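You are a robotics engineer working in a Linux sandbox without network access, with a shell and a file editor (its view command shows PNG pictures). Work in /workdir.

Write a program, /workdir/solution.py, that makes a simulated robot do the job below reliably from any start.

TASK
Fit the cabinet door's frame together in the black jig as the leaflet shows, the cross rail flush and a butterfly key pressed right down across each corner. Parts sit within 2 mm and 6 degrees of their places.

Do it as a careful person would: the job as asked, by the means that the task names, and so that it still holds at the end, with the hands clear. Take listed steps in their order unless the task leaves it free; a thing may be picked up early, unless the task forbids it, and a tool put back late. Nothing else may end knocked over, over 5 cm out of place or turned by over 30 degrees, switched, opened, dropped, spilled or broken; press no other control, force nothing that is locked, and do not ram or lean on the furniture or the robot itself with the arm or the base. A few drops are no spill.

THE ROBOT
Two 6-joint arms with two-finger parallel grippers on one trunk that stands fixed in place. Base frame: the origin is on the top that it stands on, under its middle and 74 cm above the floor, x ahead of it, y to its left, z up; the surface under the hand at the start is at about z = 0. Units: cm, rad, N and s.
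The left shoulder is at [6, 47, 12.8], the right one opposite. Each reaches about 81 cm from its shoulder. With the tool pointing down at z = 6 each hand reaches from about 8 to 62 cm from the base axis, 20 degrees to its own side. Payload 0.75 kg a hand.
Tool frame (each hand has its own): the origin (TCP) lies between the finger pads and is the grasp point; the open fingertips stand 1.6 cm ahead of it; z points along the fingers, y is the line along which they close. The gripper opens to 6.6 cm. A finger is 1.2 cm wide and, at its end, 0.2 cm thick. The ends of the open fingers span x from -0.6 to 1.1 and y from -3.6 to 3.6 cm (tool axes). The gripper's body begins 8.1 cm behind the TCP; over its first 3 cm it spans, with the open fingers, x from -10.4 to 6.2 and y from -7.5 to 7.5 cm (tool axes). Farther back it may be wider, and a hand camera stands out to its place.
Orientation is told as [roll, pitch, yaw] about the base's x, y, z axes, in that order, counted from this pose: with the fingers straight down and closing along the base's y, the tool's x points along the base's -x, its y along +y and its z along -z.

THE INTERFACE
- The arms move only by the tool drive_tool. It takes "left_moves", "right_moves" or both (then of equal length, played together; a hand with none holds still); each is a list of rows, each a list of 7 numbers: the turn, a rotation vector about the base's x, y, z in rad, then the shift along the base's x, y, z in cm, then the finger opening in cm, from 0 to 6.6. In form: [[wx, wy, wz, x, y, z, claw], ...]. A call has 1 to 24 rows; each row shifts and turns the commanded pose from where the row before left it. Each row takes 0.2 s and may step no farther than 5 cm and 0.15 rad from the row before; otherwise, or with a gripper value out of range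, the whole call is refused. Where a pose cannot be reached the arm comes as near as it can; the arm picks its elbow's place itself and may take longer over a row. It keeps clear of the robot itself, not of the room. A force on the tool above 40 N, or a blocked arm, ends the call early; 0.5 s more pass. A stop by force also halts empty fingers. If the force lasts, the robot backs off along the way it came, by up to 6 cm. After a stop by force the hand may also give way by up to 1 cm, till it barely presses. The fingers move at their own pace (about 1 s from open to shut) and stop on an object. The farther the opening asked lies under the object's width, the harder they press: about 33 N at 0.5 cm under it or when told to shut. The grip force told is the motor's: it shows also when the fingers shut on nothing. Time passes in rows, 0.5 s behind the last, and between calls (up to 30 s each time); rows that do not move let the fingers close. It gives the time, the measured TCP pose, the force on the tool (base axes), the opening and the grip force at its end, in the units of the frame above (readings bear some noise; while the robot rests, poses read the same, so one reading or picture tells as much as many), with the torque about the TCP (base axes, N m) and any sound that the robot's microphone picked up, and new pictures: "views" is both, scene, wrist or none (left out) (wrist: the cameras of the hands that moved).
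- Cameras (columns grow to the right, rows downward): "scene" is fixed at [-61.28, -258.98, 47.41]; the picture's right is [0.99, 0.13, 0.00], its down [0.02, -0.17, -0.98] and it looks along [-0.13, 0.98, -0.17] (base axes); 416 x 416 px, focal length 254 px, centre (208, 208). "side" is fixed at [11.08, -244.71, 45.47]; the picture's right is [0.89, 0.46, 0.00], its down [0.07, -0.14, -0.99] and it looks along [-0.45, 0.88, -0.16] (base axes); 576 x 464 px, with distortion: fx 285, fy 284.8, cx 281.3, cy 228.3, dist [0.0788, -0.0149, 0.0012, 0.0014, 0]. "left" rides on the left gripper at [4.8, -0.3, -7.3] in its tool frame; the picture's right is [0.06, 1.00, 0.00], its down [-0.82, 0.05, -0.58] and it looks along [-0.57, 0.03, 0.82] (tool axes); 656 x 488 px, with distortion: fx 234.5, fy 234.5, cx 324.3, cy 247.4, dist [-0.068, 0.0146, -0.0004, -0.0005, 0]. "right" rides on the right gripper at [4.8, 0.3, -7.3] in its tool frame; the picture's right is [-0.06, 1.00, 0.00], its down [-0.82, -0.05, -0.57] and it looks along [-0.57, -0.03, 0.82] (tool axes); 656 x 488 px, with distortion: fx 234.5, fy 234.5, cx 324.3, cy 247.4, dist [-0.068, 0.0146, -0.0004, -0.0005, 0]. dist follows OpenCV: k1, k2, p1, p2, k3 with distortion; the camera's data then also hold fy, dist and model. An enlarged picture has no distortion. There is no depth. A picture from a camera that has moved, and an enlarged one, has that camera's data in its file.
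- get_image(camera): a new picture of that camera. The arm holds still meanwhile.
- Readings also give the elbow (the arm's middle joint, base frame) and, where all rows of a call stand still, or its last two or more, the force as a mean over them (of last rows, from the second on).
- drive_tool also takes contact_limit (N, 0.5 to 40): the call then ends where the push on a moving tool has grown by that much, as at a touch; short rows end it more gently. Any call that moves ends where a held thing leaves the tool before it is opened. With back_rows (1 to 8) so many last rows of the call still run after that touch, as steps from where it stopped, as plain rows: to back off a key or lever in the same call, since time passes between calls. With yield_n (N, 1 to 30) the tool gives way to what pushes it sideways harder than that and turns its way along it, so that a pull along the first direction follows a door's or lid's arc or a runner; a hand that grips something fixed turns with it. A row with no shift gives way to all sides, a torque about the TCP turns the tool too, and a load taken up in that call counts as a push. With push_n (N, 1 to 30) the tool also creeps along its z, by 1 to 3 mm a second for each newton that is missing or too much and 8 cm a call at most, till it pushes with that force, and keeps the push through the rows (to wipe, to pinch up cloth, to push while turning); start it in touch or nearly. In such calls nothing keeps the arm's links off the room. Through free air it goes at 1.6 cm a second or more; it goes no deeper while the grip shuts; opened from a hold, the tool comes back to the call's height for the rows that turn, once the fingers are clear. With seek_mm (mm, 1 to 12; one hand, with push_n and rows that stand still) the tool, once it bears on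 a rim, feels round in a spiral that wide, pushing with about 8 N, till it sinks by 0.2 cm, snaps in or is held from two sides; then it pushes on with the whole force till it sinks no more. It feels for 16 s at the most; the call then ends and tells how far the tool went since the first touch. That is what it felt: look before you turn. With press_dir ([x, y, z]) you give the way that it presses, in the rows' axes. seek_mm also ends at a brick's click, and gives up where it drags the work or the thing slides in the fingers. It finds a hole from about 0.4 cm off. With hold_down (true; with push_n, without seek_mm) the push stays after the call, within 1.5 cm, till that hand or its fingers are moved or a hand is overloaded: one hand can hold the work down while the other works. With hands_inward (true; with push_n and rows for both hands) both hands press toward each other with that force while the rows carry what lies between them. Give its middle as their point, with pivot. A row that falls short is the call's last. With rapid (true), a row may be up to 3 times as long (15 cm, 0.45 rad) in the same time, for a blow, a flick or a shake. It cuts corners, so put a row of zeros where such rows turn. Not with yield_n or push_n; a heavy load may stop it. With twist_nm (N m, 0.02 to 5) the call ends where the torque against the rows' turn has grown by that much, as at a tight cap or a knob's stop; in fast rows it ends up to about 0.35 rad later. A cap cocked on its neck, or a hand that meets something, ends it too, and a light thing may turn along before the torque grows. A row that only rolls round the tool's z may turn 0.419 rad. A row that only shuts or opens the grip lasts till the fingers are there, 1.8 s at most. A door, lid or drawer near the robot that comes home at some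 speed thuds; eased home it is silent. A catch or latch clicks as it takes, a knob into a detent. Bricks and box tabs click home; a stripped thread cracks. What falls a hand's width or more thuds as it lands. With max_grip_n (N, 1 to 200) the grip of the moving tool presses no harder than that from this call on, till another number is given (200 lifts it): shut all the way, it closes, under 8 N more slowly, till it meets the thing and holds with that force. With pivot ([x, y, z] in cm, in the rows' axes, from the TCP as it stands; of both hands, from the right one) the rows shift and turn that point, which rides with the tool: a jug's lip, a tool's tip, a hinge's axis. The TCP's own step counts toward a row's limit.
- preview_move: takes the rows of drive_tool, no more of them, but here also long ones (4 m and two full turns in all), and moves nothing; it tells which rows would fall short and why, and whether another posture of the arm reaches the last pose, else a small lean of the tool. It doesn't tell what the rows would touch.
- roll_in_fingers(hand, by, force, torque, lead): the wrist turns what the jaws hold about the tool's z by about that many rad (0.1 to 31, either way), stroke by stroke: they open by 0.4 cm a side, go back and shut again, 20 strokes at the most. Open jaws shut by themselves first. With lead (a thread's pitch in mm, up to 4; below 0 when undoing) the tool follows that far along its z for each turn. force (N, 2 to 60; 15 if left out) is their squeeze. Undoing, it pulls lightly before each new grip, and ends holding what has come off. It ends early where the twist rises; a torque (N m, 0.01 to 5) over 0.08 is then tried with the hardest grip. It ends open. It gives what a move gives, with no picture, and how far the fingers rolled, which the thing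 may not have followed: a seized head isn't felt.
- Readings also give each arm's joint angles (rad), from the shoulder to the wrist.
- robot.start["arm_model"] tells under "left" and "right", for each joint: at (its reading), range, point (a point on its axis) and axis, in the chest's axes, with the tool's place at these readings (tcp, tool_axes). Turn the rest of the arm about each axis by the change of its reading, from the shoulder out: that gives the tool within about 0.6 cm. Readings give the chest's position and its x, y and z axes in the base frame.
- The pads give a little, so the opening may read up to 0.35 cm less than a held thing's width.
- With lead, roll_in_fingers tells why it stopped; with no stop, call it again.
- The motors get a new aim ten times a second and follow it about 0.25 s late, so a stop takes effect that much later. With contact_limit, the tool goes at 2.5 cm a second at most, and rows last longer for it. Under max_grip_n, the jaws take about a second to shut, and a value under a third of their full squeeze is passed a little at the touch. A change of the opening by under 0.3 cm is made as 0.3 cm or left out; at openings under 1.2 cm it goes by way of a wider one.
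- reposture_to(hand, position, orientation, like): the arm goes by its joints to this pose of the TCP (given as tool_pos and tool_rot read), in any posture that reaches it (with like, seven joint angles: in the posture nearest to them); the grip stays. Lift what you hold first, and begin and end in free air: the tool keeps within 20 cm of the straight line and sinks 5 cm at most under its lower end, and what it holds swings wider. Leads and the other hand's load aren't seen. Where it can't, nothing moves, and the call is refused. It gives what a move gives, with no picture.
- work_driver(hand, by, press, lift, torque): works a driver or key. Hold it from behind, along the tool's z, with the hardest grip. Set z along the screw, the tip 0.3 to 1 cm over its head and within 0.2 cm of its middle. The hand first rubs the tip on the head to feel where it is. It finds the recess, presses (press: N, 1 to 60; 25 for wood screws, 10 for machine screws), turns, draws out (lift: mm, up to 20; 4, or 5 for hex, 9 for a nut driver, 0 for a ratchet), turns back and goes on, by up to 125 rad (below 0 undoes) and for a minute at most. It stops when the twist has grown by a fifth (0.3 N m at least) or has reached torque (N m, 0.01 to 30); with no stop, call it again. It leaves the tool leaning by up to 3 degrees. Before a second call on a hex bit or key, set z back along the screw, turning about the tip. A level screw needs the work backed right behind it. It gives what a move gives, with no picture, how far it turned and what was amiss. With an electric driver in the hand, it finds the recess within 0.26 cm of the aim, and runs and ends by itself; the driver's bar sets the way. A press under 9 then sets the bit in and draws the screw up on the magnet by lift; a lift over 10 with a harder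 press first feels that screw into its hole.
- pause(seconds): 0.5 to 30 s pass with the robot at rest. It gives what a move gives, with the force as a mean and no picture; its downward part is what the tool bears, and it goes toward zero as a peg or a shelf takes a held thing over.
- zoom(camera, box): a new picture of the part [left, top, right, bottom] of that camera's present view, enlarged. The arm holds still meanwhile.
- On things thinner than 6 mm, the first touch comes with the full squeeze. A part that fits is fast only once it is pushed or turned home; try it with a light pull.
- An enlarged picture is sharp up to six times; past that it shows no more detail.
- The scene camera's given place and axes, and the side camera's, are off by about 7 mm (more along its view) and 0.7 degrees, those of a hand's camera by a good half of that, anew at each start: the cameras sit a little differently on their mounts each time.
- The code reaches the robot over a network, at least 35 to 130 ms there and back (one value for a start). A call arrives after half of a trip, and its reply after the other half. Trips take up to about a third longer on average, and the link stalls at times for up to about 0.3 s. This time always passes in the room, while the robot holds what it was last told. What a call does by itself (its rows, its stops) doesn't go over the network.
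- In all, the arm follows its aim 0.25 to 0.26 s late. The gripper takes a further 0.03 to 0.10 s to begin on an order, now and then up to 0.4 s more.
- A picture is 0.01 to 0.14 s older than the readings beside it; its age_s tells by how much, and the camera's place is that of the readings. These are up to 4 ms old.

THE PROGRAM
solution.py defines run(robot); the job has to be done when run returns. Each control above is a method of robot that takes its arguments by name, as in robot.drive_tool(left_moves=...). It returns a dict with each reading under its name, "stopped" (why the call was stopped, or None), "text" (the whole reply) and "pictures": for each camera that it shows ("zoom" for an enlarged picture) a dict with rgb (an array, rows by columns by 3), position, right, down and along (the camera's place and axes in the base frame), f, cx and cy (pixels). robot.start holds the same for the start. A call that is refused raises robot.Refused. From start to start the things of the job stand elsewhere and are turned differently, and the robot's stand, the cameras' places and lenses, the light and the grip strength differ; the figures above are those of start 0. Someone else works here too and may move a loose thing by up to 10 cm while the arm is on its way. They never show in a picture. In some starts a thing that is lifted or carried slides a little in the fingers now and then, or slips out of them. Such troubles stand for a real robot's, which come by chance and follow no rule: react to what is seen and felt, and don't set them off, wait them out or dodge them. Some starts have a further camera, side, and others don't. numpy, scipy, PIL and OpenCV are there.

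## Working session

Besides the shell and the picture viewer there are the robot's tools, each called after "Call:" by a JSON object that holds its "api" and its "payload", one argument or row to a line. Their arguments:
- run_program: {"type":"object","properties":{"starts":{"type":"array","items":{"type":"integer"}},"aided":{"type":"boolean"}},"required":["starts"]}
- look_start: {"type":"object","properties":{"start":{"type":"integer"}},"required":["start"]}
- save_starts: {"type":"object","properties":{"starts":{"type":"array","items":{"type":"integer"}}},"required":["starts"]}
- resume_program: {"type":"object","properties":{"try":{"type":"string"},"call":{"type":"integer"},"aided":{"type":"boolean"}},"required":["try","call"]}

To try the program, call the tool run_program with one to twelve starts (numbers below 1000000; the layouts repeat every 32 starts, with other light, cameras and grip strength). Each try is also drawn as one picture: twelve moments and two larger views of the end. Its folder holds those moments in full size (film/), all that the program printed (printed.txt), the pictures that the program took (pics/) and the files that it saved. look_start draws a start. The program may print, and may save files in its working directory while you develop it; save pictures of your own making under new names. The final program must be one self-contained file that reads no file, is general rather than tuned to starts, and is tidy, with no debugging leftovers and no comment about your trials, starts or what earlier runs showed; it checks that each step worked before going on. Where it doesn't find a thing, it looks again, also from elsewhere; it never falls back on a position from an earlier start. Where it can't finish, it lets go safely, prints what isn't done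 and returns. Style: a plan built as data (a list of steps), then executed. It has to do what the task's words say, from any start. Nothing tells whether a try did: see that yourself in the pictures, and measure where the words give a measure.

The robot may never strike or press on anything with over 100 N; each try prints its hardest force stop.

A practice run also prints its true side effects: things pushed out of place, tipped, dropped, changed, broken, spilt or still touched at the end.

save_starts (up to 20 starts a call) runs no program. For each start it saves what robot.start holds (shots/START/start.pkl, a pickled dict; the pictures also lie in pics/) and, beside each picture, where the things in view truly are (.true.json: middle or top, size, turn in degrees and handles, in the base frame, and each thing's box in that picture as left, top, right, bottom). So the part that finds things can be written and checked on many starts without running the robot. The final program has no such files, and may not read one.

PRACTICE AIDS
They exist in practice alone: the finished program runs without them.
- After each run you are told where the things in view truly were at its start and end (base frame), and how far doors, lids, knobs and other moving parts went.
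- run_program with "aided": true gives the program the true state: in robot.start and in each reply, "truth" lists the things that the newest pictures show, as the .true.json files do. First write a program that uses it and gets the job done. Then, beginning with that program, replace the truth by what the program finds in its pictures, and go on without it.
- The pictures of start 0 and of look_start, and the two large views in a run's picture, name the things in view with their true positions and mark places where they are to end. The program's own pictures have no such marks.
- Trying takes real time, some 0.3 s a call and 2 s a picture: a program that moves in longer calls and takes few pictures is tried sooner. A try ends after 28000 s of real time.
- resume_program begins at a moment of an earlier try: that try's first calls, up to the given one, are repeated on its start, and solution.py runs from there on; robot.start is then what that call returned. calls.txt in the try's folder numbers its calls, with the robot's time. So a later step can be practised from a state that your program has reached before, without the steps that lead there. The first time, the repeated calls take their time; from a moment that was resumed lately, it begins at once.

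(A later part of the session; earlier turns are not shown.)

Call:
{"api": "run_program", "payload": {
  "starts": [7,9,12,14,19,20,22,27,28,29],
  "aided": true
}}

```text
start 7: the program ran to its end; ended at 120 s after 72 calls; force stops 0; side effects: none; picture: runs/015_start7/film.png
truly, at the start (base frame, cm): long maple rail middle [29.2, 19.5, 0.9], turned -1.0 degrees; long maple rail middle [25.2, 28.2, 0.9], turned 170.0 degrees; short maple side middle [18.5, -22.6, 0.9], turned 87.0 degrees; short maple side middle [58.7, -40.2, 0.9], turned -95.0 degrees; walnut cross rail middle [49.9, 34.9, 0.9], turned -171.0 degrees; walnut butterfly key middle [19.3, -46.2, 1.0], turned 51.0 degrees; walnut butterfly key middle [24.4, -38.5, 1.0], turned 96.0 degrees; walnut butterfly key middle [36.2, -35.8, 1.0], turned 139.0 degrees; walnut butterfly key middle [35.9, -30.2, 1.0], turned 161.0 degrees; cabinet door leaflet middle [60.7, -4.8, 13.3], turned -90.0 degrees
truly, at the end (base frame, cm): long maple rail middle [29.2, 19.5, 0.9], turned -1.0 degrees; long maple rail middle [25.2, 28.2, 0.9], turned 170.0 degrees; short maple side middle [18.5, -22.6, 0.9], turned 87.0 degrees; short maple side middle [58.7, -40.2, 0.9], turned -95.0 degrees; walnut cross rail middle [49.9, 34.9, 0.9], turned -171.0 degrees; walnut butterfly key middle [19.3, -46.2, 1.0], turned 51.0 degrees; walnut butterfly key middle [36.2, -35.8, 1.0], turned 139.0 degrees; walnut butterfly key middle [35.9, -30.2, 1.0], turned 161.0 degrees; spindle knob middle [38.0, 61.0, 18.7], turned -90.0 degrees; clamping washer middle [38.0, 61.0, 17.0], turned -90.0 degrees; worn sanding sleeve middle [38.0, 61.0, 12.4], turned -90.0 degrees; blue scrap tray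 middle [34.0, 83.5, 1.8], turned -90.0 degrees; new sanding sleeve middle [31.0, 43.5, 3.8], turned -90.0 degrees; maple guide bar middle [29.5, -87.0, 0.9], turned 0.0 degrees
left [ -0.188  -6.121 -23.464   2.33    2.358  -0.702]
right [ -0.032  -4.335 -16.666  -0.185   1.004   0.248]
spot 0.8296967 [37.8   -5.4    1.2    0.     0.     0.105]
spot 0.89909774 [-0.6 -0.2  0.   0.   0.   0. ]
left jig [-0.673 -0.101  0.293 -0.025 -0.024 -0.048] 0.79 582 arr [ 0.073  0.011  0.347 -0.006 -0.     0.006] sag [ -2. -20.  -2.   1.  -4.   2.]
left jig [-0.346  0.207 -0.039  0.008 -0.005 -0.006] 0.81 516 arr [ 0.156  0.041  0.44  -0.009 -0.007  0.005] sag [ -2. -20.   1.  -1.  -8.   4.]
left jig [-0.002  0.001  0.043  0.009 -0.001  0.002] 0.75 391 arr [-0.04  -0.17   0.287 -0.009  0.001 -0.003] sag [ -1. -21.  -4.   2.  -7.   5.]
left jig [-0.058 -0.032  0.03   0.    -0.    -0.   ] 0.89 376 arr [ 0.12   0.214  0.096  0.004 -0.003 -0.002] sag [ -1. -24.   0.  -1.  -6.   2.]
left jig [-0.047 -0.081  0.049  0.003  0.002 -0.   ] 0.88 518 arr [ 0.01  -0.024  0.258 -0.001 -0.006 -0.009] sag [ -0. -23.  -7.  -1.  -3.  -5.]
left jig [ 0.004 -0.008 -0.027 -0.003 -0.002 -0.   ] 0.85 436 arr [ 0.091  0.067 -0.203  0.003  0.     0.   ] sag [ -1. -20.  -8.  -1.  -3.  -6.]
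left cal [ 2.507 -4.173  0.014  0.001 -0.001  0.121 -0.     0.001  0.003  0.029  0.022 -0.059 -0.453 -0.2   -0.179  0.004  0.003  0.005]
jig in base [34.885 -5.493  1.15  -0.001  0.001 -0.017]
spot 0.84817004 [-1.4   -0.6    0.     0.     0.    -0.105]
right jig [-1.595 -0.4    0.268 -0.016 -0.007 -0.066] 0.66 583 arr [-0.143 -0.045  0.665  0.014 -0.014 -0.002] sag [  2. -14.  -9.  -1.  -2.   2.]
right jig [ 0.291  0.296  0.073 -0.007  0.012 -0.002] 0.69 515 arr [ 0.061 -0.144  0.231 -0.001 -0.003  0.009] sag [  1. -15. -14.  -2.   1.  -6.]
right jig [ 0.227 -0.206 -0.028 -0.004 -0.    -0.   ] 0.64 428 arr [-0.002 -0.118  0.371  0.008 -0.004 -0.004] sag [  0. -18. -18.  -1.   1.  -4.]
right jig [-0.042 -0.035 -0.009  0.     0.     0.001] 0.69 368 arr [ 0.107 -0.256 -0.134  0.     0.005 -0.011] sag [ -3. -20. -15.   2.  -1.  -1.]
right jig [-0.001 -0.004  0.053  0.002  0.001  0.   ] 0.65 516 arr [-0.07  -0.114 -0.281 -0.004  0.004 -0.004] sag [ -3. -22.  -8.   3.  -3.   1.]
right jig [ 0.043  0.036  0.018 -0.007  0.005 -0.002] 0.6 427 arr [-0.1    0.015 -0.196 -0.006 -0.003  0.   ] sag [  0. -25.  -0.  -0.  -6.   4.]
right cal [ 1.457 -4.052 -0.102 -0.    -0.001  0.096  0.    -0.002  0.002  0.009 -0.008  0.034  0.401 -0.32   0.283  0.     0.002  0.001]
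jig in base [36.048 -4.818  1.283  0.     0.     0.009]
calls 72 real 66 s, cpu 3 s

start 9: the program ran to its end; ended at 117 s after 72 calls; force stops 0; side effects: none; picture: runs/015_start9/film.png
truly, at the start (base frame, cm): long maple rail middle [23.8, 21.7, 0.9], turned -3.0 degrees; long maple rail middle [31.5, 29.5, 0.9], turned 0.0 degrees; short maple side middle [33.9, -43.1, 0.9], turned -16.0 degrees; short maple side middle [8.1, -18.1, 0.9], turned 24.0 degrees; walnut cross rail middle [7.7, 29.7, 0.9], turned 12.0 degrees; walnut butterfly key middle [30.9, -21.4, 1.0], turned -119.0 degrees; walnut butterfly key middle [42.8, -31.2, 1.0], turned -7.0 degrees; walnut butterfly key middle [41.6, -23.7, 1.0], turned 163.0 degrees; cabinet door leaflet middle [56.7, -3.7, 13.3], turned -89.0 degrees
truly, at the end (base frame, cm): long maple rail middle [23.8, 21.7, 0.9], turned -3.0 degrees; long maple rail middle [31.5, 29.5, 0.9], turned 0.0 degrees; short maple side middle [33.9, -43.1, 0.9], turned -16.0 degrees; short maple side middle [8.1, -18.1, 0.9], turned 24.0 degrees; walnut cross rail middle [7.7, 29.7, 0.9], turned 12.0 degrees; walnut butterfly key middle [42.8, -31.2, 1.0], turned -7.0 degrees; spindle knob middle [33.0, 66.0, 18.7], turned -90.0 degrees; clamping washer middle [33.0, 66.0, 17.0], turned -90.0 degrees; worn sanding sleeve middle [33.0, 66.0, 12.4], turned -90.0 degrees; new sanding sleeve middle [26.0, 48.5, 3.8], turned -90.0 degrees; maple guide bar middle [24.5, -82.0, 0.9], turned 0.0 degrees; blue scrap tray middle [29.0, 88.5, 1.8], turned -90.0 degrees; sanding machine leaflet middle [57.4, 87.5, 13.3], turned -90.0 degrees
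left [ -0.746  -6.421 -22.104   0.847   3.304  -0.104]
right [  0.423  -3.544 -19.942  -0.814   5.619   0.606]
spot 0.8241757 [32.2    0.6    1.2    0.     0.    -0.105]
spot 0.8522975 [0.2 0.2 0.  0.  0.  0. ]
left jig [ 0.394 -0.143 -0.788  0.03  -0.033  0.046] 0.78 606 arr [-0.088  0.054  0.415 -0.002 -0.006 -0.008] sag [ -1. -18.  -9.   1.   1.  -2.]
left jig [ 0.075  0.482 -0.028 -0.001 -0.002  0.005] 0.83 528 arr [ 0.135  0.053  0.049 -0.002 -0.001  0.01 ] sag [ -1. -18.  -9.   1.  -1.   2.]
left jig [-0.319  0.142  0.078 -0.003  0.004  0.   ] 0.72 428 arr [-0.145 -0.159  0.124  0.001  0.002 -0.001] sag [ -1. -15. -17.   1.   3.   3.]
left jig [ 0.025  0.137 -0.053  0.005  0.004  0.001] 0.86 376 arr [ 0.005  0.153  0.029  0.005  0.003 -0.004] sag [ -1. -16. -16.   1.   6.   1.]
left jig [-0.066 -0.038 -0.014  0.003 -0.004  0.001] 0.83 515 arr [ 0.211 -0.102  0.43  -0.014 -0.009 -0.009] sag [ -1. -20. -16.   0.   1.  -4.]
left jig [ 0.013 -0.009 -0.001 -0.001 -0.001 -0.001] 0.81 429 arr [-0.004 -0.183 -0.056  0.002 -0.001 -0.003] sag [ -0. -17. -20.  -1.   3.  -4.]
left cal [ 1.788  4.056 -0.108 -0.001  0.001 -0.104 -0.    -0.004 -0.001  0.033 -0.003  0.069  0.3   -0.225 -0.919 -0.001 -0.    -0.003]
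jig in base [30.604 -0.292  1.351  0.001 -0.001 -0.001]
spot 0.92194813 [-0.2   -0.2    0.     0.     0.     0.105]
right jig [-0.079 -0.029  0.083  0.016 -0.022  0.096] 0.76 595 arr [-0.199 -0.19   0.627  0.01  -0.005  0.002] sag [  1. -18.  -7.  -1.   1.  -0.]
right jig [-0.033  0.295  0.119  0.    -0.004  0.002] 0.86 528 arr [-0.08   0.099  0.293  0.004 -0.003  0.008] sag [  2. -19.  -7.  -2.   1.  -4.]
right jig [-0.212  0.094 -0.037  0.     0.008  0.002] 0.82 422 arr [ 0.054  0.094  0.269  0.007 -0.001 -0.003] sag [  1. -20. -10.  -2.   1.  -3.]
right jig [ 0.026 -0.013  0.006 -0.003 -0.001 -0.002] 0.81 357 arr [ 0.032 -0.091 -0.043  0.     0.004 -0.006] sag [  0. -23.  -4.   0.  -2.   1.]
right jig [ 0.009 -0.033 -0.015  0.002 -0.001  0.002] 0.82 528 arr [ 0.024  0.113  0.102  0.006 -0.001 -0.007] sag [  1. -22.  -7.   1.  -4.   5.]
right jig [-0.003  0.099  0.025 -0.001 -0.001 -0.001] 0.7 420 arr [-0.023 -0.131 -0.157 -0.008  0.001 -0.001] sag [  0. -18. -11.  -1.   0.   5.]
right cal [ 1.688  3.417 -0.34   0.     0.001 -0.096 -0.     0.001 -0.008  0.012  0.026  0.005  0.164 -0.227 -0.435  0.002 -0.002 -0.002]
jig in base [30.64   0.134  1.566 -0.    -0.001 -0.008]
calls 72 real 66 s, cpu 3 s

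start 12: the program ran to its end; ended at 117 s after 71 calls; force stops 0; side effects: none; picture: runs/015_start12/film.png
truly, at the start (base frame, cm): long maple rail middle [17.7, 20.4, 0.9], turned -1.0 degrees; long maple rail middle [18.9, 26.4, 0.9], turned -1.0 degrees; short maple side middle [46.3, -32.4, 0.9], turned -69.0 degrees; short maple side middle [21.1, -20.9, 0.9], turned -6.0 degrees; walnut cross rail middle [31.4, 38.7, 0.9], turned 23.0 degrees; walnut butterfly key middle [22.5, -37.5, 1.0], turned 92.0 degrees; walnut butterfly key middle [29.6, -47.4, 1.0], turned -82.0 degrees; cabinet door leaflet middle [51.6, 1.1, 13.3], turned -88.0 degrees
truly, at the end (base frame, cm): long maple rail middle [17.7, 20.4, 0.9], turned -1.0 degrees; long maple rail middle [18.9, 26.4, 0.9], turned -1.0 degrees; short maple side middle [46.3, -32.4, 0.9], turned -69.0 degrees; short maple side middle [21.1, -20.9, 0.9], turned -6.0 degrees; walnut cross rail middle [31.4, 38.7, 0.9], turned 23.0 degrees; walnut butterfly key middle [29.6, -47.4, 1.0], turned -82.0 degrees; spindle knob middle [28.0, 66.0, 18.7], turned -90.0 degrees; clamping washer middle [28.0, 66.0, 17.0], turned -90.0 degrees; worn sanding sleeve middle [28.0, 66.0, 12.4], turned -90.0 degrees; new sanding sleeve middle [21.0, 48.5, 3.8], turned -90.0 degrees; maple guide bar middle [19.5, -82.0, 0.9], turned 0.0 degrees; blue scrap tray middle [24.0, 88.5, 1.8], turned -90.0 degrees; sanding machine leaflet middle [52.3, 87.5, 13.3], turned -90.0 degrees
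left [ -0.178  -7.676 -19.481   1.275   4.716   2.534]
right [  0.292  -2.511 -20.304  -1.58    2.623  -1.834]
spot 0.6987249 [27.4 -1.4  1.2  0.   0.   0. ]
spot 0.92590433 [0.2 0.2 0.  0.  0.  0. ]
left jig [ 0.124  0.065 -0.5   -0.004 -0.045  0.014] 0.72 608 arr [ 0.021  0.013  0.454 -0.008 -0.001  0.004] sag [ -4.  -9. -22.   1.   5.   2.]
left jig [ 0.054  0.271  0.039 -0.004  0.003  0.   ] 0.8 516 arr [-0.226  0.045  0.098  0.001 -0.001 -0.004] sag [ -1. -10. -23.   0.   6.   3.]
left jig [-0.003 -0.061  0.06  -0.001  0.004 -0.001] 0.68 427 arr [-0.246  0.117  0.069  0.004 -0.002 -0.002] sag [  0.  -8. -28.  -2.  12.   4.]
left jig [ 0.008  0.127 -0.033  0.006 -0.004  0.002] 0.78 333 arr [ 0.098 -0.004  0.233 -0.009 -0.001 -0.004] sag [  0. -13. -26.  -1.   8.   1.]
left jig [-0.113 -0.025 -0.025 -0.    -0.006 -0.   ] 0.81 528 arr [-0.003  0.077 -0.268  0.006 -0.002 -0.004] sag [  1. -17. -12.  -2.   4.   0.]
left jig [-0.021 -0.028 -0.009  0.003 -0.004 -0.   ] 0.75 431 arr [-0.032 -0.158 -0.047 -0.001  0.005 -0.005] sag [ -1. -18. -12.   1.   4.  -3.]
left cal [ 2.458 -0.777 -0.101 -0.001  0.003 -0.007 -0.    -0.007 -0.008  0.039  0.041  0.007  0.326 -0.038 -0.371 -0.002 -0.004 -0.004]
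jig in base [24.942 -0.441  1.37   0.001 -0.003  0.007]
spot 0.988505 [-0.2 -0.6  0.   0.   0.   0. ]
right jig [-0.014 -0.348 -0.093 -0.04  -0.024  0.003] 0.75 578 arr [-0.298 -0.205  0.646  0.015 -0.012  0.002] sag [  1. -12.  -3.  -1.  -3.   1.]
right jig [-0.15   0.162  0.098 -0.003  0.002 -0.001] 0.85 528 arr [-0.014  0.108  0.557  0.005 -0.007 -0.001] sag [  4. -10. -16.  -5.   5.   2.]
right jig [ 0.141 -0.002  0.011  0.005  0.004  0.002] 0.8 441 arr [ 0.12   0.002  0.204  0.008 -0.002 -0.001] sag [  2. -17.  -9.  -4.  -0.  -1.]
right jig [-0.044 -0.036  0.013 -0.002 -0.001 -0.   ] 0.78 336 arr [ 0.136 -0.068  0.372  0.008 -0.    -0.007] sag [  0. -21. -11.  -2.  -1.   1.]
right jig [ 0.022  0.033 -0.033  0.002 -0.002  0.001] 0.83 528 arr [ 0.074 -0.073 -0.224 -0.003  0.006 -0.011] sag [ -1. -19. -10.  -0.  -2.   4.]
right jig [-0.002 -0.014 -0.017 -0.003 -0.003  0.   ] 0.69 430 arr [-0.347  0.095  0.035 -0.003  0.004 -0.001] sag [  1. -16. -15.   0.   3.   7.]
right cal [ 1.357 -1.51  -0.056 -0.    -0.    -0.016 -0.     0.001 -0.     0.043 -0.034  0.     0.01  -0.163  0.102  0.004 -0.005 -0.003]
jig in base [26.039  0.522  1.244  0.     0.     0.016]
calls 71 real 62 s, cpu 3 s

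start 14: the program ran to its end; ended at 123 s after 71 calls; force stops 0; side effects: none; picture: runs/015_start14/film.png
truly, at the start (base frame, cm): long maple rail middle [37.2, 18.4, 0.9], turned 0.0 degrees; long maple rail middle [29.3, 24.2, 0.9], turned 179.0 degrees; short maple side middle [28.8, -30.0, 0.9], turned -83.0 degrees; short maple side middle [16.8, -19.8, 0.9], turned -63.0 degrees; walnut cross rail middle [29.1, 34.7, 0.9], turned 156.0 degrees; walnut butterfly key middle [22.0, -38.9, 1.0], turned 35.0 degrees; walnut butterfly key middle [39.0, -31.5, 1.0], turned -53.0 degrees; walnut butterfly key middle [62.1, -33.8, 1.0], turned 62.0 degrees; cabinet door leaflet middle [61.6, -6.5, 13.3], turned -88.0 degrees; new sanding sleeve middle [31.0, 43.5, 3.8], turned -90.0 degrees
truly, at the end (base frame, cm): long maple rail middle [37.2, 18.4, 0.9], turned 0.0 degrees; long maple rail middle [29.3, 24.2, 0.9], turned 179.0 degrees; short maple side middle [28.8, -30.0, 0.9], turned -83.0 degrees; short maple side middle [16.8, -19.8, 0.9], turned -63.0 degrees; walnut cross rail middle [29.1, 34.7, 0.9], turned 156.0 degrees; walnut butterfly key middle [53.0, -48.3, 1.0], turned -118.0 degrees; walnut butterfly key middle [62.1, -33.8, 1.0], turned 62.0 degrees; spindle knob middle [38.0, 61.0, 18.7], turned -90.0 degrees; clamping washer middle [38.0, 61.0, 17.0], turned -90.0 degrees; worn sanding sleeve middle [38.0, 61.0, 12.4], turned -90.0 degrees; blue scrap tray middle [34.0, 83.5, 1.8], turned -90.0 degrees; new sanding sleeve middle [31.0, 43.5, 3.8], turned -90.0 degrees; maple guide bar middle [29.5, -87.0, 0.9], turned 0.0 degrees
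left [ -0.433  -8.464 -18.369   0.902   2.438   1.113]
right [ -0.711  -3.902 -19.334   1.272   1.872   0.974]
spot 0.8484378 [37.8 -6.6  1.2  0.   0.   0. ]
spot 0.9052419 [ 0.6 -0.2  0.   0.   0.   0. ]
left jig [ 0.556 -0.287 -0.363 -0.012 -0.069 -0.025] 0.89 608 arr [ 0.05   0.002  0.461 -0.007 -0.011 -0.   ] sag [  1. -17.  -8.  -2.  -6.   1.]
left jig [-0.178  0.715 -0.221  0.001  0.001 -0.   ] 0.84 516 arr [-0.227  0.091  0.308  0.     0.001 -0.   ] sag [  1. -22.  -6.  -2.  -4.   3.]
left jig [ 0.134 -0.033  0.004  0.    -0.003  0.001] 0.71 432 arr [-0.162  0.135 -0.402  0.01   0.01  -0.002] sag [  1. -22.   4.  -1. -10.   3.]
left jig [-0.018  0.008  0.062  0.002 -0.003  0.001] 0.88 377 arr [ 0.214  0.241  0.462 -0.003 -0.005  0.004] sag [  1. -26.   4.  -3.  -9.   2.]
left jig [ 0.074  0.027 -0.024 -0.002 -0.003  0.001] 0.9 518 arr [-0.116 -0.03   0.306 -0.008 -0.004 -0.002] sag [  1. -29.   4.  -3. -10.   1.]
left jig [-0.092 -0.013 -0.014  0.    -0.003  0.   ] 0.81 442 arr [ 0.001  0.084 -0.193  0.004  0.002 -0.   ] sag [  1. -28.   4.  -4.  -9.   1.]
left cal [ 3.163 -0.918  0.003 -0.     0.001 -0.001 -0.    -0.    -0.006  0.036  0.049  0.04   0.164  0.027 -1.359  0.005  0.001 -0.001]
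jig in base [34.642 -5.643  1.234  0.    -0.001  0.001]
spot 0.9442512 [-0.2    2.6    0.     0.     0.    -0.105]
right jig [-0.384  2.449  0.362  0.017 -0.036 -0.076] 0.77 579 arr [-0.307  0.007  0.813  0.015 -0.011  0.002] sag [  1.  -9. -14.   1.   2.   2.]
right jig [-0.202  0.162  0.15   0.01  -0.007  0.002] 0.85 515 arr [ 0.033 -0.152  0.428  0.006 -0.008  0.004] sag [  1. -14. -14.  -2.   0.   0.]
right jig [ 0.104  0.031 -0.028  0.003 -0.003  0.   ] 0.77 426 arr [ 0.153 -0.164  0.085 -0.001  0.001  0.004] sag [ -0. -16. -14.  -3.   2.  -3.]
right jig [-0.076 -0.04   0.017 -0.001  0.001  0.   ] 0.77 351 arr [ 0.141  0.005  0.35   0.011 -0.005 -0.004] sag [ -1. -20. -14.  -2.  -1.  -2.]
right jig [0.044 0.004 0.014 0.004 0.    0.002] 0.82 528 arr [-0.046  0.02  -0.298 -0.001  0.011 -0.001] sag [ -4. -18. -12.   3.   0.  -2.]
right jig [-0.012  0.062  0.022 -0.002  0.001 -0.001] 0.69 425 arr [-0.186  0.201 -0.057 -0.003 -0.001  0.   ] sag [ -1. -20.  -8.   2.  -2.   1.]
right cal [ 3.125 -1.623 -0.091 -0.    -0.001 -0.011 -0.     0.     0.005  0.03   0.034 -0.075  0.098 -0.076 -0.164 -0.001  0.003 -0.   ]
jig in base [34.726 -4.61   1.271  0.     0.001  0.011]
calls 71 real 61 s, cpu 3 s

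start 19: the program ran to its end; ended at 120 s after 72 calls; force stops 0; side effects: none; picture: runs/015_start19/film.png
truly, at the start (base frame, cm): long maple rail middle [36.5, 10.2, 0.9], turned -9.0 degrees; long maple rail middle [53.4, 21.1, 0.9], turned 179.0 degrees; short maple side middle [16.2, -22.9, 0.9], turned 101.0 degrees; short maple side middle [39.9, -33.2, 0.9], turned -33.0 degrees; walnut cross rail middle [25.5, 28.1, 0.9], turned 3.0 degrees; walnut butterfly key middle [8.9, -30.3, 1.0], turned 179.0 degrees; walnut butterfly key middle [23.8, -42.2, 1.0], turned -91.0 degrees; walnut butterfly key middle [34.1, -56.8, 1.0], turned 129.0 degrees; walnut butterfly key middle [52.8, -37.7, 1.0], turned 7.0 degrees; cabinet door leaflet middle [62.4, -10.0, 13.3], turned -90.0 degrees; new sanding sleeve middle [31.0, 38.5, 3.8], turned -90.0 degrees
truly, at the end (base frame, cm): long maple rail middle [36.5, 10.2, 0.9], turned -9.0 degrees; long maple rail middle [53.4, 21.1, 0.9], turned 179.0 degrees; short maple side middle [16.2, -22.9, 0.9], turned 101.0 degrees; short maple side middle [39.9, -33.2, 0.9], turned -33.0 degrees; walnut cross rail middle [25.5, 28.1, 0.9], turned 3.0 degrees; walnut butterfly key middle [8.9, -30.3, 1.0], turned 179.0 degrees; walnut butterfly key middle [23.8, -42.2, 1.0], turned -91.0 degrees; walnut butterfly key middle [34.1, -56.8, 1.0], turned 129.0 degrees; walnut butterfly key middle [52.8, -37.7, 1.0], turned 7.0 degrees; spindle knob middle [38.0, 56.0, 18.7], turned -90.0 degrees; clamping washer middle [38.0, 56.0, 17.0], turned -90.0 degrees; worn sanding sleeve middle [38.0, 56.0, 12.4], turned -90.0 degrees; blue scrap tray middle [34.0, 78.5, 1.8], turned -90.0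 degrees; new sanding sleeve middle [31.0, 38.5, 3.8], turned -90.0 degrees; maple guide bar middle [29.5, -92.0, 0.9], turned 0.0 degrees
left [ -0.464  -5.79  -21.523   1.969   3.201  -1.248]
right [ -1.338  -3.559 -17.828   1.382   1.188  -1.008]
spot 1.0305816 [35.  -9.   1.2  0.   0.   0. ]
spot 0.9644563 [-0.2  0.2  0.   0.   0.   0. ]
left jig [ 0.053  0.013 -0.195  0.003  0.044  0.006] 0.78 579 arr [-0.133 -0.073  0.63  -0.011 -0.007  0.003] sag [  2. -15. -12.  -1.  -2.   1.]
left jig [-0.099 -0.151  0.084 -0.002 -0.002 -0.001] 0.81 510 arr [ 0.159  0.221 -0.02   0.005  0.005  0.007] sag [ -1. -15. -12.  -1.   1.   2.]
left jig [0.006 0.007 0.047 0.009 0.001 0.001] 0.72 386 arr [-0.378 -0.257  0.027 -0.004  0.003  0.001] sag [  2. -19. -10.   1.  -1.   5.]
left jig [-0.063 -0.023  0.017  0.002  0.001  0.001] 0.84 337 arr [ 0.297  0.238 -0.05   0.008 -0.006 -0.004] sag [  1. -19.  -8.  -3.   0.  -2.]
left jig [-0.036 -0.058  0.001  0.003 -0.001  0.   ] 0.8 530 arr [ 0.009 -0.176  0.437 -0.01  -0.009 -0.005] sag [  2. -22. -10.  -4.  -4.  -3.]
left jig [ 0.011  0.016  0.005 -0.001 -0.002  0.001] 0.75 418 arr [ 0.226  0.069 -0.33   0.003  0.004  0.005] sag [ -0. -25.  -3.  -2.  -6.  -2.]
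left cal [-1.995  0.549 -0.144  0.    -0.     0.003  0.     0.005 -0.002 -0.026 -0.028 -0.018 -0.209 -0.03   0.093 -0.003  0.     0.001]
jig in base [36.967 -9.661  1.329 -0.     0.    -0.003]
spot 0.9657215 [-1. -1.  0.  0.  0.  0.]
right jig [-0.848 -0.955  0.547  0.023  0.061  0.018] 0.68 598 arr [-0.121  0.11   0.64   0.007 -0.007 -0.003] sag [ -1.  -5. -21.  -1.   5.  -1.]
right jig [ 0.151  0.096  0.084 -0.008  0.001 -0.002] 0.79 528 arr [-0.335  0.042  0.374  0.003 -0.006  0.006] sag [  2. -13. -15.  -3.   3.  -1.]
right jig [ 0.072 -0.133  0.05   0.003  0.006 -0.001] 0.7 410 arr [-0.098 -0.021  0.423  0.007 -0.005  0.002] sag [  1. -14. -23.  -1.   4.  -3.]
right jig [ 0.002 -0.057  0.056  0.002  0.001 -0.001] 0.74 307 arr [-0.136 -0.241  0.28   0.003  0.001 -0.009] sag [ -0. -19. -15.  -1.   4.   1.]
right jig [ 0.027 -0.035  0.008  0.004 -0.003  0.001] 0.81 516 arr [ 0.026 -0.073 -0.267 -0.002  0.005  0.001] sag [ -2. -18. -11.  -1.   1.  -2.]
right jig [ 0.018  0.052 -0.019 -0.003  0.003 -0.001] 0.69 430 arr [-0.16  -0.047 -0.04   0.    -0.002 -0.007] sag [ -0. -20.  -7.  -1.  -2.   3.]
right cal [-2.468  1.045 -0.297 -0.     0.     0.023  0.     0.002 -0.007 -0.063 -0.014  0.015  0.132 -0.288  0.384 -0.006  0.     0.   ]
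jig in base [ 37.23  -10.89    1.51    0.     -0.     -0.023]
calls 72 real 65 s, cpu 3 s

start 20: the program ran to its end; ended at 121 s after 74 calls; force stops 0; side effects: none; picture: runs/015_start20/film.png
truly, at the start (base frame, cm): long maple rail middle [30.2, 7.6, 0.9], turned 4.0 degrees; long maple rail middle [37.5, 16.7, 0.9], turned -1.0 degrees; short maple side middle [22.8, -61.6, 0.9], turned -159.0 degrees; short maple side middle [23.3, -38.0, 0.9], turned 136.0 degrees; walnut cross rail middle [45.0, 26.4, 0.9], turned 22.0 degrees; walnut butterfly key middle [24.7, -50.2, 1.0], turned -115.0 degrees; walnut butterfly key middle [45.9, -43.6, 1.0], turned 102.0 degrees; walnut butterfly key middle [52.2, -52.9, 1.0], turned -114.0 degrees; walnut butterfly key middle [46.9, -48.8, 1.0], turned 27.0 degrees; spindle knob middle [38.0, 51.0, 18.7], turned -90.0 degrees; clamping washer middle [38.0, 51.0, 17.0], turned -90.0 degrees; worn sanding sleeve middle [38.0, 51.0, 12.4], turned -90.0 degrees; new sanding sleeve middle [31.0, 33.5, 3.8], turned -90.0 degrees; blue scrap tray middle [34.0, 73.5, 1.8], turned -90.0 degrees; sanding machine leaflet middle [62.3, 72.5, 13.3], turned -90.0 degrees
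truly, at the end (base frame, cm): long maple rail middle [30.2, 7.6, 0.9], turned 4.0 degrees; long maple rail middle [37.5, 16.7, 0.9], turned -1.0 degrees; short maple side middle [22.8, -61.6, 0.9], turned -159.0 degrees; short maple side middle [23.3, -38.0, 0.9], turned 136.0 degrees; walnut cross rail middle [45.0, 26.4, 0.9], turned 22.0 degrees; walnut butterfly key middle [24.7, -50.2, 1.0], turned -115.0 degrees; walnut butterfly key middle [45.9, -43.6, 1.0], turned 102.0 degrees; walnut butterfly key middle [52.2, -52.9, 1.0], turned -114.0 degrees; walnut butterfly key middle [46.9, -48.8, 1.0], turned 27.0 degrees; worn sanding sleeve middle [38.0, 51.0, 12.4], turned -90.0 degrees; blue scrap tray middle [34.0, 73.5, 1.8], turned -90.0 degrees; maple guide bar middle [29.5, -97.0, 0.9], turned 0.0 degrees; new sanding sleeve middle [31.0, 33.5, 3.8], turned -90.0 degrees; sanding machine leaflet middle [62.3, 72.5, 13.3], turned -90.0 degrees
left [ -0.586  -4.908 -18.683   3.045   0.587   1.159]
right [  0.125  -0.598 -21.383  -0.198   3.872   0.026]
spot 0.80021936 [ 35.4 -16.2   1.2   0.    0.    0. ]
spot 0.858971 [ 36.  -15.6   1.2   0.    0.    0. ]
spot 0.8623445 [-0.2 -0.2  0.   0.   0.   0. ]
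left jig [-0.303  0.34   0.855 -0.019 -0.005 -0.019] 0.74 520 arr [-0.194 -0.107  0.37  -0.005  0.001 -0.002] sag [  3. -24.  -3.  -3.  -7.   4.]
left jig [-0.205 -0.054  0.018  0.001  0.002 -0.   ] 0.81 516 arr [ 0.102 -0.01  -0.083  0.002  0.004  0.002] sag [  3. -19. -12.  -3.  -2.   6.]
left jig [-0.134 -0.072  0.041  0.006  0.007 -0.002] 0.76 383 arr [-0.14   0.065 -0.002 -0.    -0.    -0.004] sag [  3. -19. -10.  -3.  -2.   6.]
left jig [-0.04   0.047  0.047  0.001 -0.001  0.   ] 0.81 349 arr [ 0.407  0.024  0.208 -0.006 -0.008 -0.008] sag [  0. -20. -13.   0.  -5.  -4.]
left jig [-0.052 -0.034 -0.014  0.002 -0.     0.003] 0.76 530 arr [-0.018  0.104  0.278  0.    -0.004  0.001] sag [  1. -25.  -9.  -3.  -4.  -2.]
left jig [ 0.063  0.038 -0.024 -0.001 -0.001 -0.   ] 0.74 441 arr [-0.034 -0.143  0.083 -0.004 -0.004 -0.001] sag [  1. -25.  -5.  -3.  -9.  -2.]
left cal [-0.081 -0.76  -0.304  0.    -0.    -0.006  0.     0.003 -0.003 -0.02   0.02   0.026 -0.256 -0.066  0.234  0.004 -0.004 -0.002]
jig in base [ 36.17  -14.622   1.497  -0.      0.      0.006]
spot 0.89547247 [0.6 0.6 0.  0.  0.  0. ]
right jig [ 0.606  0.566  0.496  0.004 -0.01   0.012] 0.68 589 arr [-0.009 -0.146  0.535  0.007 -0.009 -0.001] sag [ -3. -13. -16.   0.   6.   1.]
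right jig [-0.163  0.32   0.038 -0.002  0.003 -0.001] 0.83 528 arr [-0.134  0.09  -0.006 -0.009  0.002  0.012] sag [  0. -11. -19.  -3.  11.  -5.]
right jig [ 0.231 -0.091  0.019  0.005 -0.001  0.   ] 0.74 451 arr [ 0.08   0.187  0.16   0.01  -0.004  0.002] sag [ -1. -11. -23.  -0.   9.  -7.]
right jig [-0.09  -0.039  0.023 -0.     0.002  0.002] 0.78 346 arr [-0.103 -0.037  0.542  0.008 -0.009 -0.01 ] sag [ -1. -11. -24.  -0.  10.  -0.]
right jig [ 0.005 -0.06  -0.11  -0.001 -0.001  0.   ] 0.83 510 arr [-0.107  0.067 -0.228  0.001  0.005 -0.005] sag [ -0. -10. -20.   1.   7.   4.]
right jig [-0.03   0.043  0.022 -0.002 -0.003 -0.001] 0.79 442 arr [-0.251 -0.203  0.018 -0.    -0.002  0.002] sag [ -0. -16. -13.   0.   5.   4.]
right cal [ 0.248 -0.381 -0.006 -0.001 -0.001 -0.008 -0.     0.     0.006  0.009 -0.002  0.007  0.039 -0.396  0.229  0.004 -0.003 -0.002]
jig in base [ 35.881 -14.916   1.151   0.001   0.001   0.008]
calls 74 real 61 s, cpu 3 s

start 22: the program ran to its end; ended at 119 s after 73 calls; force stops 0; side effects: none; picture: runs/015_start22/film.png
truly, at the start (base frame, cm): long maple rail middle [17.2, 15.9, 0.9], turned 8.0 degrees; long maple rail middle [25.9, 23.8, 0.9], turned -2.0 degrees; short maple side middle [26.4, -50.0, 0.9], turned 179.0 degrees; short maple side middle [6.1, -21.5, 0.9], turned 133.0 degrees; walnut cross rail middle [38.8, 36.5, 0.9], turned 146.0 degrees; walnut butterfly key middle [27.3, -27.9, 1.0], turned -128.0 degrees; walnut butterfly key middle [25.2, -35.9, 1.0], turned -121.0 degrees; walnut butterfly key middle [41.6, -36.6, 1.0], turned 11.0 degrees; walnut butterfly key middle [33.4, -29.0, 1.0], turned -9.0 degrees; cabinet door leaflet middle [51.3, -4.1, 13.3], turned -89.0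 degrees
truly, at the end (base frame, cm): long maple rail middle [17.2, 15.9, 0.9], turned 8.0 degrees; long maple rail middle [25.9, 23.8, 0.9], turned -2.0 degrees; short maple side middle [26.4, -50.0, 0.9], turned 179.0 degrees; short maple side middle [6.1, -21.5, 0.9], turned 133.0 degrees; walnut cross rail middle [38.8, 36.5, 0.9], turned 146.0 degrees; walnut butterfly key middle [41.6, -36.6, 1.0], turned 11.0 degrees; spindle knob middle [28.0, 61.0, 18.7], turned -90.0 degrees; clamping washer middle [28.0, 61.0, 17.0], turned -90.0 degrees; worn sanding sleeve middle [28.0, 61.0, 12.4], turned -90.0 degrees; blue scrap tray middle [24.0, 83.5, 1.8], turned -90.0 degrees; new sanding sleeve middle [21.0, 43.5, 3.8], turned -90.0 degrees; maple guide bar middle [19.5, -87.0, 0.9], turned 0.0 degrees; sanding machine leaflet middle [52.3, 82.5, 13.3], turned -90.0 degrees
left [  0.022 -14.176  -8.786  -0.113  -6.103   0.446]
right [ -0.299  -4.078 -18.449   2.1     2.116  -0.47 ]
spot 0.5035018 [24.2 -6.6  1.2  0.   0.   0. ]
spot 0.9020263 [24.  -6.4  1.2  0.   0.   0. ]
spot 0.94374335 [-0.2 -0.2  0.   0.   0.   0. ]
left jig [-0.275  0.2    0.622 -0.032  0.043 -0.026] 0.74 578 arr [-0.023 -0.033  0.137  0.001 -0.001 -0.   ] sag [  0. -16. -13.   1.   3.   2.]
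left jig [ 0.346 -0.246  0.179 -0.007 -0.002  0.   ] 0.72 528 arr [ 0.183  0.148 -0.081 -0.005 -0.001  0.006] sag [ -2. -20.  -8.   1.  -3.   3.]
left jig [-0.082 -0.075  0.017 -0.006  0.004 -0.   ] 0.64 409 arr [-0.345 -0.077  0.021  0.002  0.004 -0.003] sag [ -1. -13. -21.   3.   7.   5.]
left jig [ 0.015  0.058 -0.035  0.002 -0.001 -0.001] 0.73 296 arr [ 0.301  0.064  0.354 -0.009 -0.01  -0.003] sag [ -1. -20. -18.  -1.   1.   1.]
left jig [-0.003 -0.087  0.042 -0.    -0.006  0.002] 0.8 522 arr [-0.148 -0.045 -0.095  0.004 -0.002 -0.004] sag [  1. -22. -13.  -1.  -2.  -0.]
left jig [ 0.069  0.006 -0.021 -0.001  0.001 -0.001] 0.75 404 arr [ 0.088 -0.137 -0.335  0.008 -0.003 -0.001] sag [ -0. -21. -12.  -3.  -1.  -3.]
left cal [-2.47  -1.24   0.031 -0.     0.001 -0.025  0.     0.003  0.003 -0.054  0.012  0.034  0.19   0.008  0.346 -0.01   0.    -0.001]
jig in base [26.592 -4.485  1.185  0.    -0.001  0.025]
spot 0.8189047 [-1.4  2.2  0.   0.   0.   0. ]
right jig [-1.183  2.076 -0.174  0.041  0.107  0.054] 0.72 580 arr [-0.123 -0.216  0.766  0.013 -0.009 -0.002] sag [ -0.  -8. -13.  -0.   3.   2.]
right jig [ 0.053  0.033  0.082 -0.01  -0.001 -0.   ] 0.81 528 arr [-0.035 -0.147  0.402  0.003 -0.003  0.005] sag [  0. -16.  -9.  -3.   2.  -2.]
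right jig [-0.24  -0.214  0.013  0.004  0.001 -0.001] 0.73 430 arr [ 0.085  0.349  0.38   0.015 -0.003 -0.002] sag [ -1. -15. -19.   1.   1.  -1.]
right jig [-0.074 -0.02  -0.026  0.001  0.001 -0.003] 0.79 328 arr [-0.052 -0.215  0.236  0.001  0.001 -0.004] sag [ -2. -17. -15.   1.   2.  -0.]
right jig [ 0.047  0.05   0.246  0.002 -0.002  0.001] 0.85 528 arr [-0.091  0.018 -0.271 -0.004  0.004 -0.005] sag [ -0. -15. -13.   0.   1.   4.]
right jig [-0.117 -0.007 -0.038  0.003  0.005 -0.001] 0.68 420 arr [-0.259 -0.072  0.045  0.003 -0.003  0.001] sag [  1. -20.  -6.  -0.  -3.   4.]
right cal [-3.91  -0.812 -0.244 -0.     0.     0.025  0.     0.007 -0.008 -0.115 -0.003  0.028 -0.217  0.101 -0.535 -0.011 -0.001  0.001]
jig in base [27.759 -6.296  1.447  0.    -0.    -0.025]
calls 73 real 62 s, cpu 3 s

start 27: the program ran to its end; ended at 127 s after 74 calls; force stops 0; side effects: none; picture: runs/015_start27/film.png
truly, at the start (base frame, cm): long maple rail middle [24.9, 18.7, 0.9], turned 2.0 degrees; long maple rail middle [30.0, 28.2, 0.9], turned 1.0 degrees; short maple side middle [16.1, 3.3, 0.9], turned -82.0 degrees; short maple side middle [20.9, -18.3, 0.9], turned -19.0 degrees; walnut cross rail middle [51.8, 37.1, 0.9], turned 15.0 degrees; walnut butterfly key middle [25.2, -28.2, 1.0], turned -1.0 degrees; walnut butterfly key middle [39.1, -32.9, 1.0], turned 111.0 degrees; cabinet door leaflet middle [61.2, -1.7, 13.3], turned -89.0 degrees; new sanding sleeve middle [31.0, 48.5, 3.8], turned -90.0 degrees
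truly, at the end (base frame, cm): long maple rail middle [24.9, 18.7, 0.9], turned 2.0 degrees; long maple rail middle [30.0, 28.2, 0.9], turned 1.0 degrees; short maple side middle [16.1, 3.3, 0.9], turned -82.0 degrees; short maple side middle [20.9, -18.3, 0.9], turned -19.0 degrees; walnut cross rail middle [51.8, 37.1, 0.9], turned 15.0 degrees; walnut butterfly key middle [51.9, -45.5, 1.0], turned -154.0 degrees; spindle knob middle [38.0, 66.0, 18.7], turned -90.0 degrees; clamping washer middle [38.0, 66.0, 17.0], turned -90.0 degrees; worn sanding sleeve middle [38.0, 66.0, 12.4], turned -90.0 degrees; maple guide bar middle [29.5, -82.0, 0.9], turned 0.0 degrees; new sanding sleeve middle [31.0, 48.5, 3.8], turned -90.0 degrees; blue scrap tray middle [34.0, 88.5, 1.8], turned -90.0 degrees
left [ -0.309  -7.315 -16.36   -0.67    1.664  -0.097]
right [  0.088  -6.808 -17.41   -0.46    2.965   0.285]
spot 0.89032316 [35.8    1.8    1.2    0.     0.    -0.105]
spot 0.918192 [-0.6 -0.2  0.   0.   0.   0. ]
left jig [-0.387 -0.086  0.08   0.044  0.013  0.032] 0.75 609 arr [-0.014  0.026  0.395 -0.009 -0.006 -0.003] sag [ -1. -15. -14.   1.  -0.   0.]
left jig [ 0.28  -0.091  0.163 -0.004 -0.002  0.006] 0.84 528 arr [-0.023  0.016  0.224 -0.006 -0.002  0.003] sag [ -2. -18. -10.   1.  -4.   1.]
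left jig [-0.132 -0.038 -0.01   0.005  0.003  0.001] 0.73 390 arr [-0.284 -0.154  0.362 -0.004 -0.002 -0.002] sag [  2. -18. -10.   1.  -2.   4.]
left jig [ 0.077 -0.057  0.098  0.     0.001 -0.001] 0.83 321 arr [ 0.087  0.079  0.085  0.001 -0.003 -0.004] sag [  2. -16. -14.  -1.  -1.  -0.]
left jig [-0.073  0.011 -0.045  0.005 -0.004  0.   ] 0.85 536 arr [-0.019  0.019  0.254 -0.004 -0.002 -0.003] sag [  2. -19. -13.  -1.  -1.  -3.]
left jig [-0.029 -0.024 -0.01  -0.002  0.    -0.001] 0.81 411 arr [ 0.321  0.156 -0.158 -0.002  0.002  0.002] sag [ -1. -23.  -4.   1.  -7.  -4.]
left cal [-0.954  5.942 -0.179 -0.     0.001 -0.112  0.     0.003 -0.004 -0.002 -0.044  0.08   0.211  0.014  0.417  0.002  0.001 -0.002]
jig in base [36.985 -0.012  1.41   0.    -0.001  0.007]
spot 0.9180134 [ 2.2   -0.6    0.     0.     0.     0.105]
right jig [ 1.935 -0.452  0.545 -0.001 -0.07   0.106] 0.8 569 arr [ 0.075 -0.16   0.622  0.011 -0.004 -0.006] sag [  0. -13.  -9.   1.  -2.   1.]
right jig [-0.395 -0.102 -0.088  0.007 -0.008  0.005] 0.85 515 arr [-0.117 -0.01   0.552  0.008 -0.009  0.006] sag [  1. -19.  -9.  -2.  -5.  -1.]
right jig [-0.098  0.089  0.051  0.006  0.001  0.001] 0.82 389 arr [-0.04  -0.135  0.048 -0.006  0.003 -0.   ] sag [  0. -18. -15.  -2.   1.  -3.]
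right jig [-0.024 -0.046 -0.003 -0.002 -0.    -0.001] 0.83 303 arr [ 0.084 -0.047  0.    -0.001  0.001 -0.012] sag [ -0. -18. -15.  -3.   1.   4.]
right jig [ 0.025  0.003  0.025 -0.     0.001  0.001] 0.83 510 arr [-0.012  0.063  0.075  0.002  0.005  0.002] sag [ -0. -17. -18.   2.   4.   2.]
right jig [ 0.003  0.067 -0.03  -0.006  0.001  0.   ] 0.68 420 arr [ 0.019 -0.025  0.004 -0.003  0.001 -0.   ] sag [  1. -13. -23.   1.   7.   3.]
right cal [ 1.479  4.847 -0.2    0.     0.    -0.117 -0.    -0.002 -0.006  0.06   0.039  0.009 -0.374  0.16   0.29   0.004 -0.001  0.001]
jig in base [34.442  0.965  1.409 -0.    -0.     0.012]
calls 74 real 63 s, cpu 3 s

start 28: the program ran to its end; ended at 122 s after 71 calls; force stops 0; side effects: none; picture: runs/015_start28/film.png
truly, at the start (base frame, cm): long maple rail middle [35.7, 21.0, 0.9], turned -10.0 degrees; long maple rail middle [38.3, 31.1, 0.9], turned -2.0 degrees; short maple side middle [21.0, -19.8, 0.9], turned 16.0 degrees; short maple side middle [40.3, -28.7, 0.9], turned -179.0 degrees; walnut cross rail middle [46.7, 45.1, 0.9], turned 94.0 degrees; walnut butterfly key middle [10.8, -28.7, 1.0], turned 21.0 degrees; walnut butterfly key middle [17.8, -36.2, 1.0], turned -114.0 degrees; walnut butterfly key middle [23.9, -35.4, 1.0], turned 176.0 degrees; walnut butterfly key middle [37.9, -47.4, 1.0], turned 50.0 degrees; cabinet door leaflet middle [61.8, -1.6, 13.3], turned -92.0 degrees; new sanding sleeve middle [31.0, 48.5, 3.8], turned -90.0 degrees
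truly, at the end (base frame, cm): long maple rail middle [35.7, 21.0, 0.9], turned -10.0 degrees; long maple rail middle [38.3, 31.1, 0.9], turned -2.0 degrees; short maple side middle [21.0, -19.8, 0.9], turned 16.0 degrees; short maple side middle [40.3, -28.7, 0.9], turned -179.0 degrees; walnut cross rail middle [46.7, 45.1, 0.9], turned 94.0 degrees; walnut butterfly key middle [10.8, -28.7, 1.0], turned 21.0 degrees; walnut butterfly key middle [37.9, -47.4, 1.0], turned 50.0 degrees; spindle knob middle [38.0, 66.0, 18.7], turned -90.0 degrees; clamping washer middle [38.0, 66.0, 17.0], turned -90.0 degrees; worn sanding sleeve middle [38.0, 66.0, 12.4], turned -90.0 degrees; new sanding sleeve middle [31.0, 48.5, 3.8], turned -90.0 degrees; maple guide bar middle [29.5, -82.0, 0.9], turned 0.0 degrees; blue scrap tray middle [34.0, 88.5, 1.8], turned -90.0 degrees
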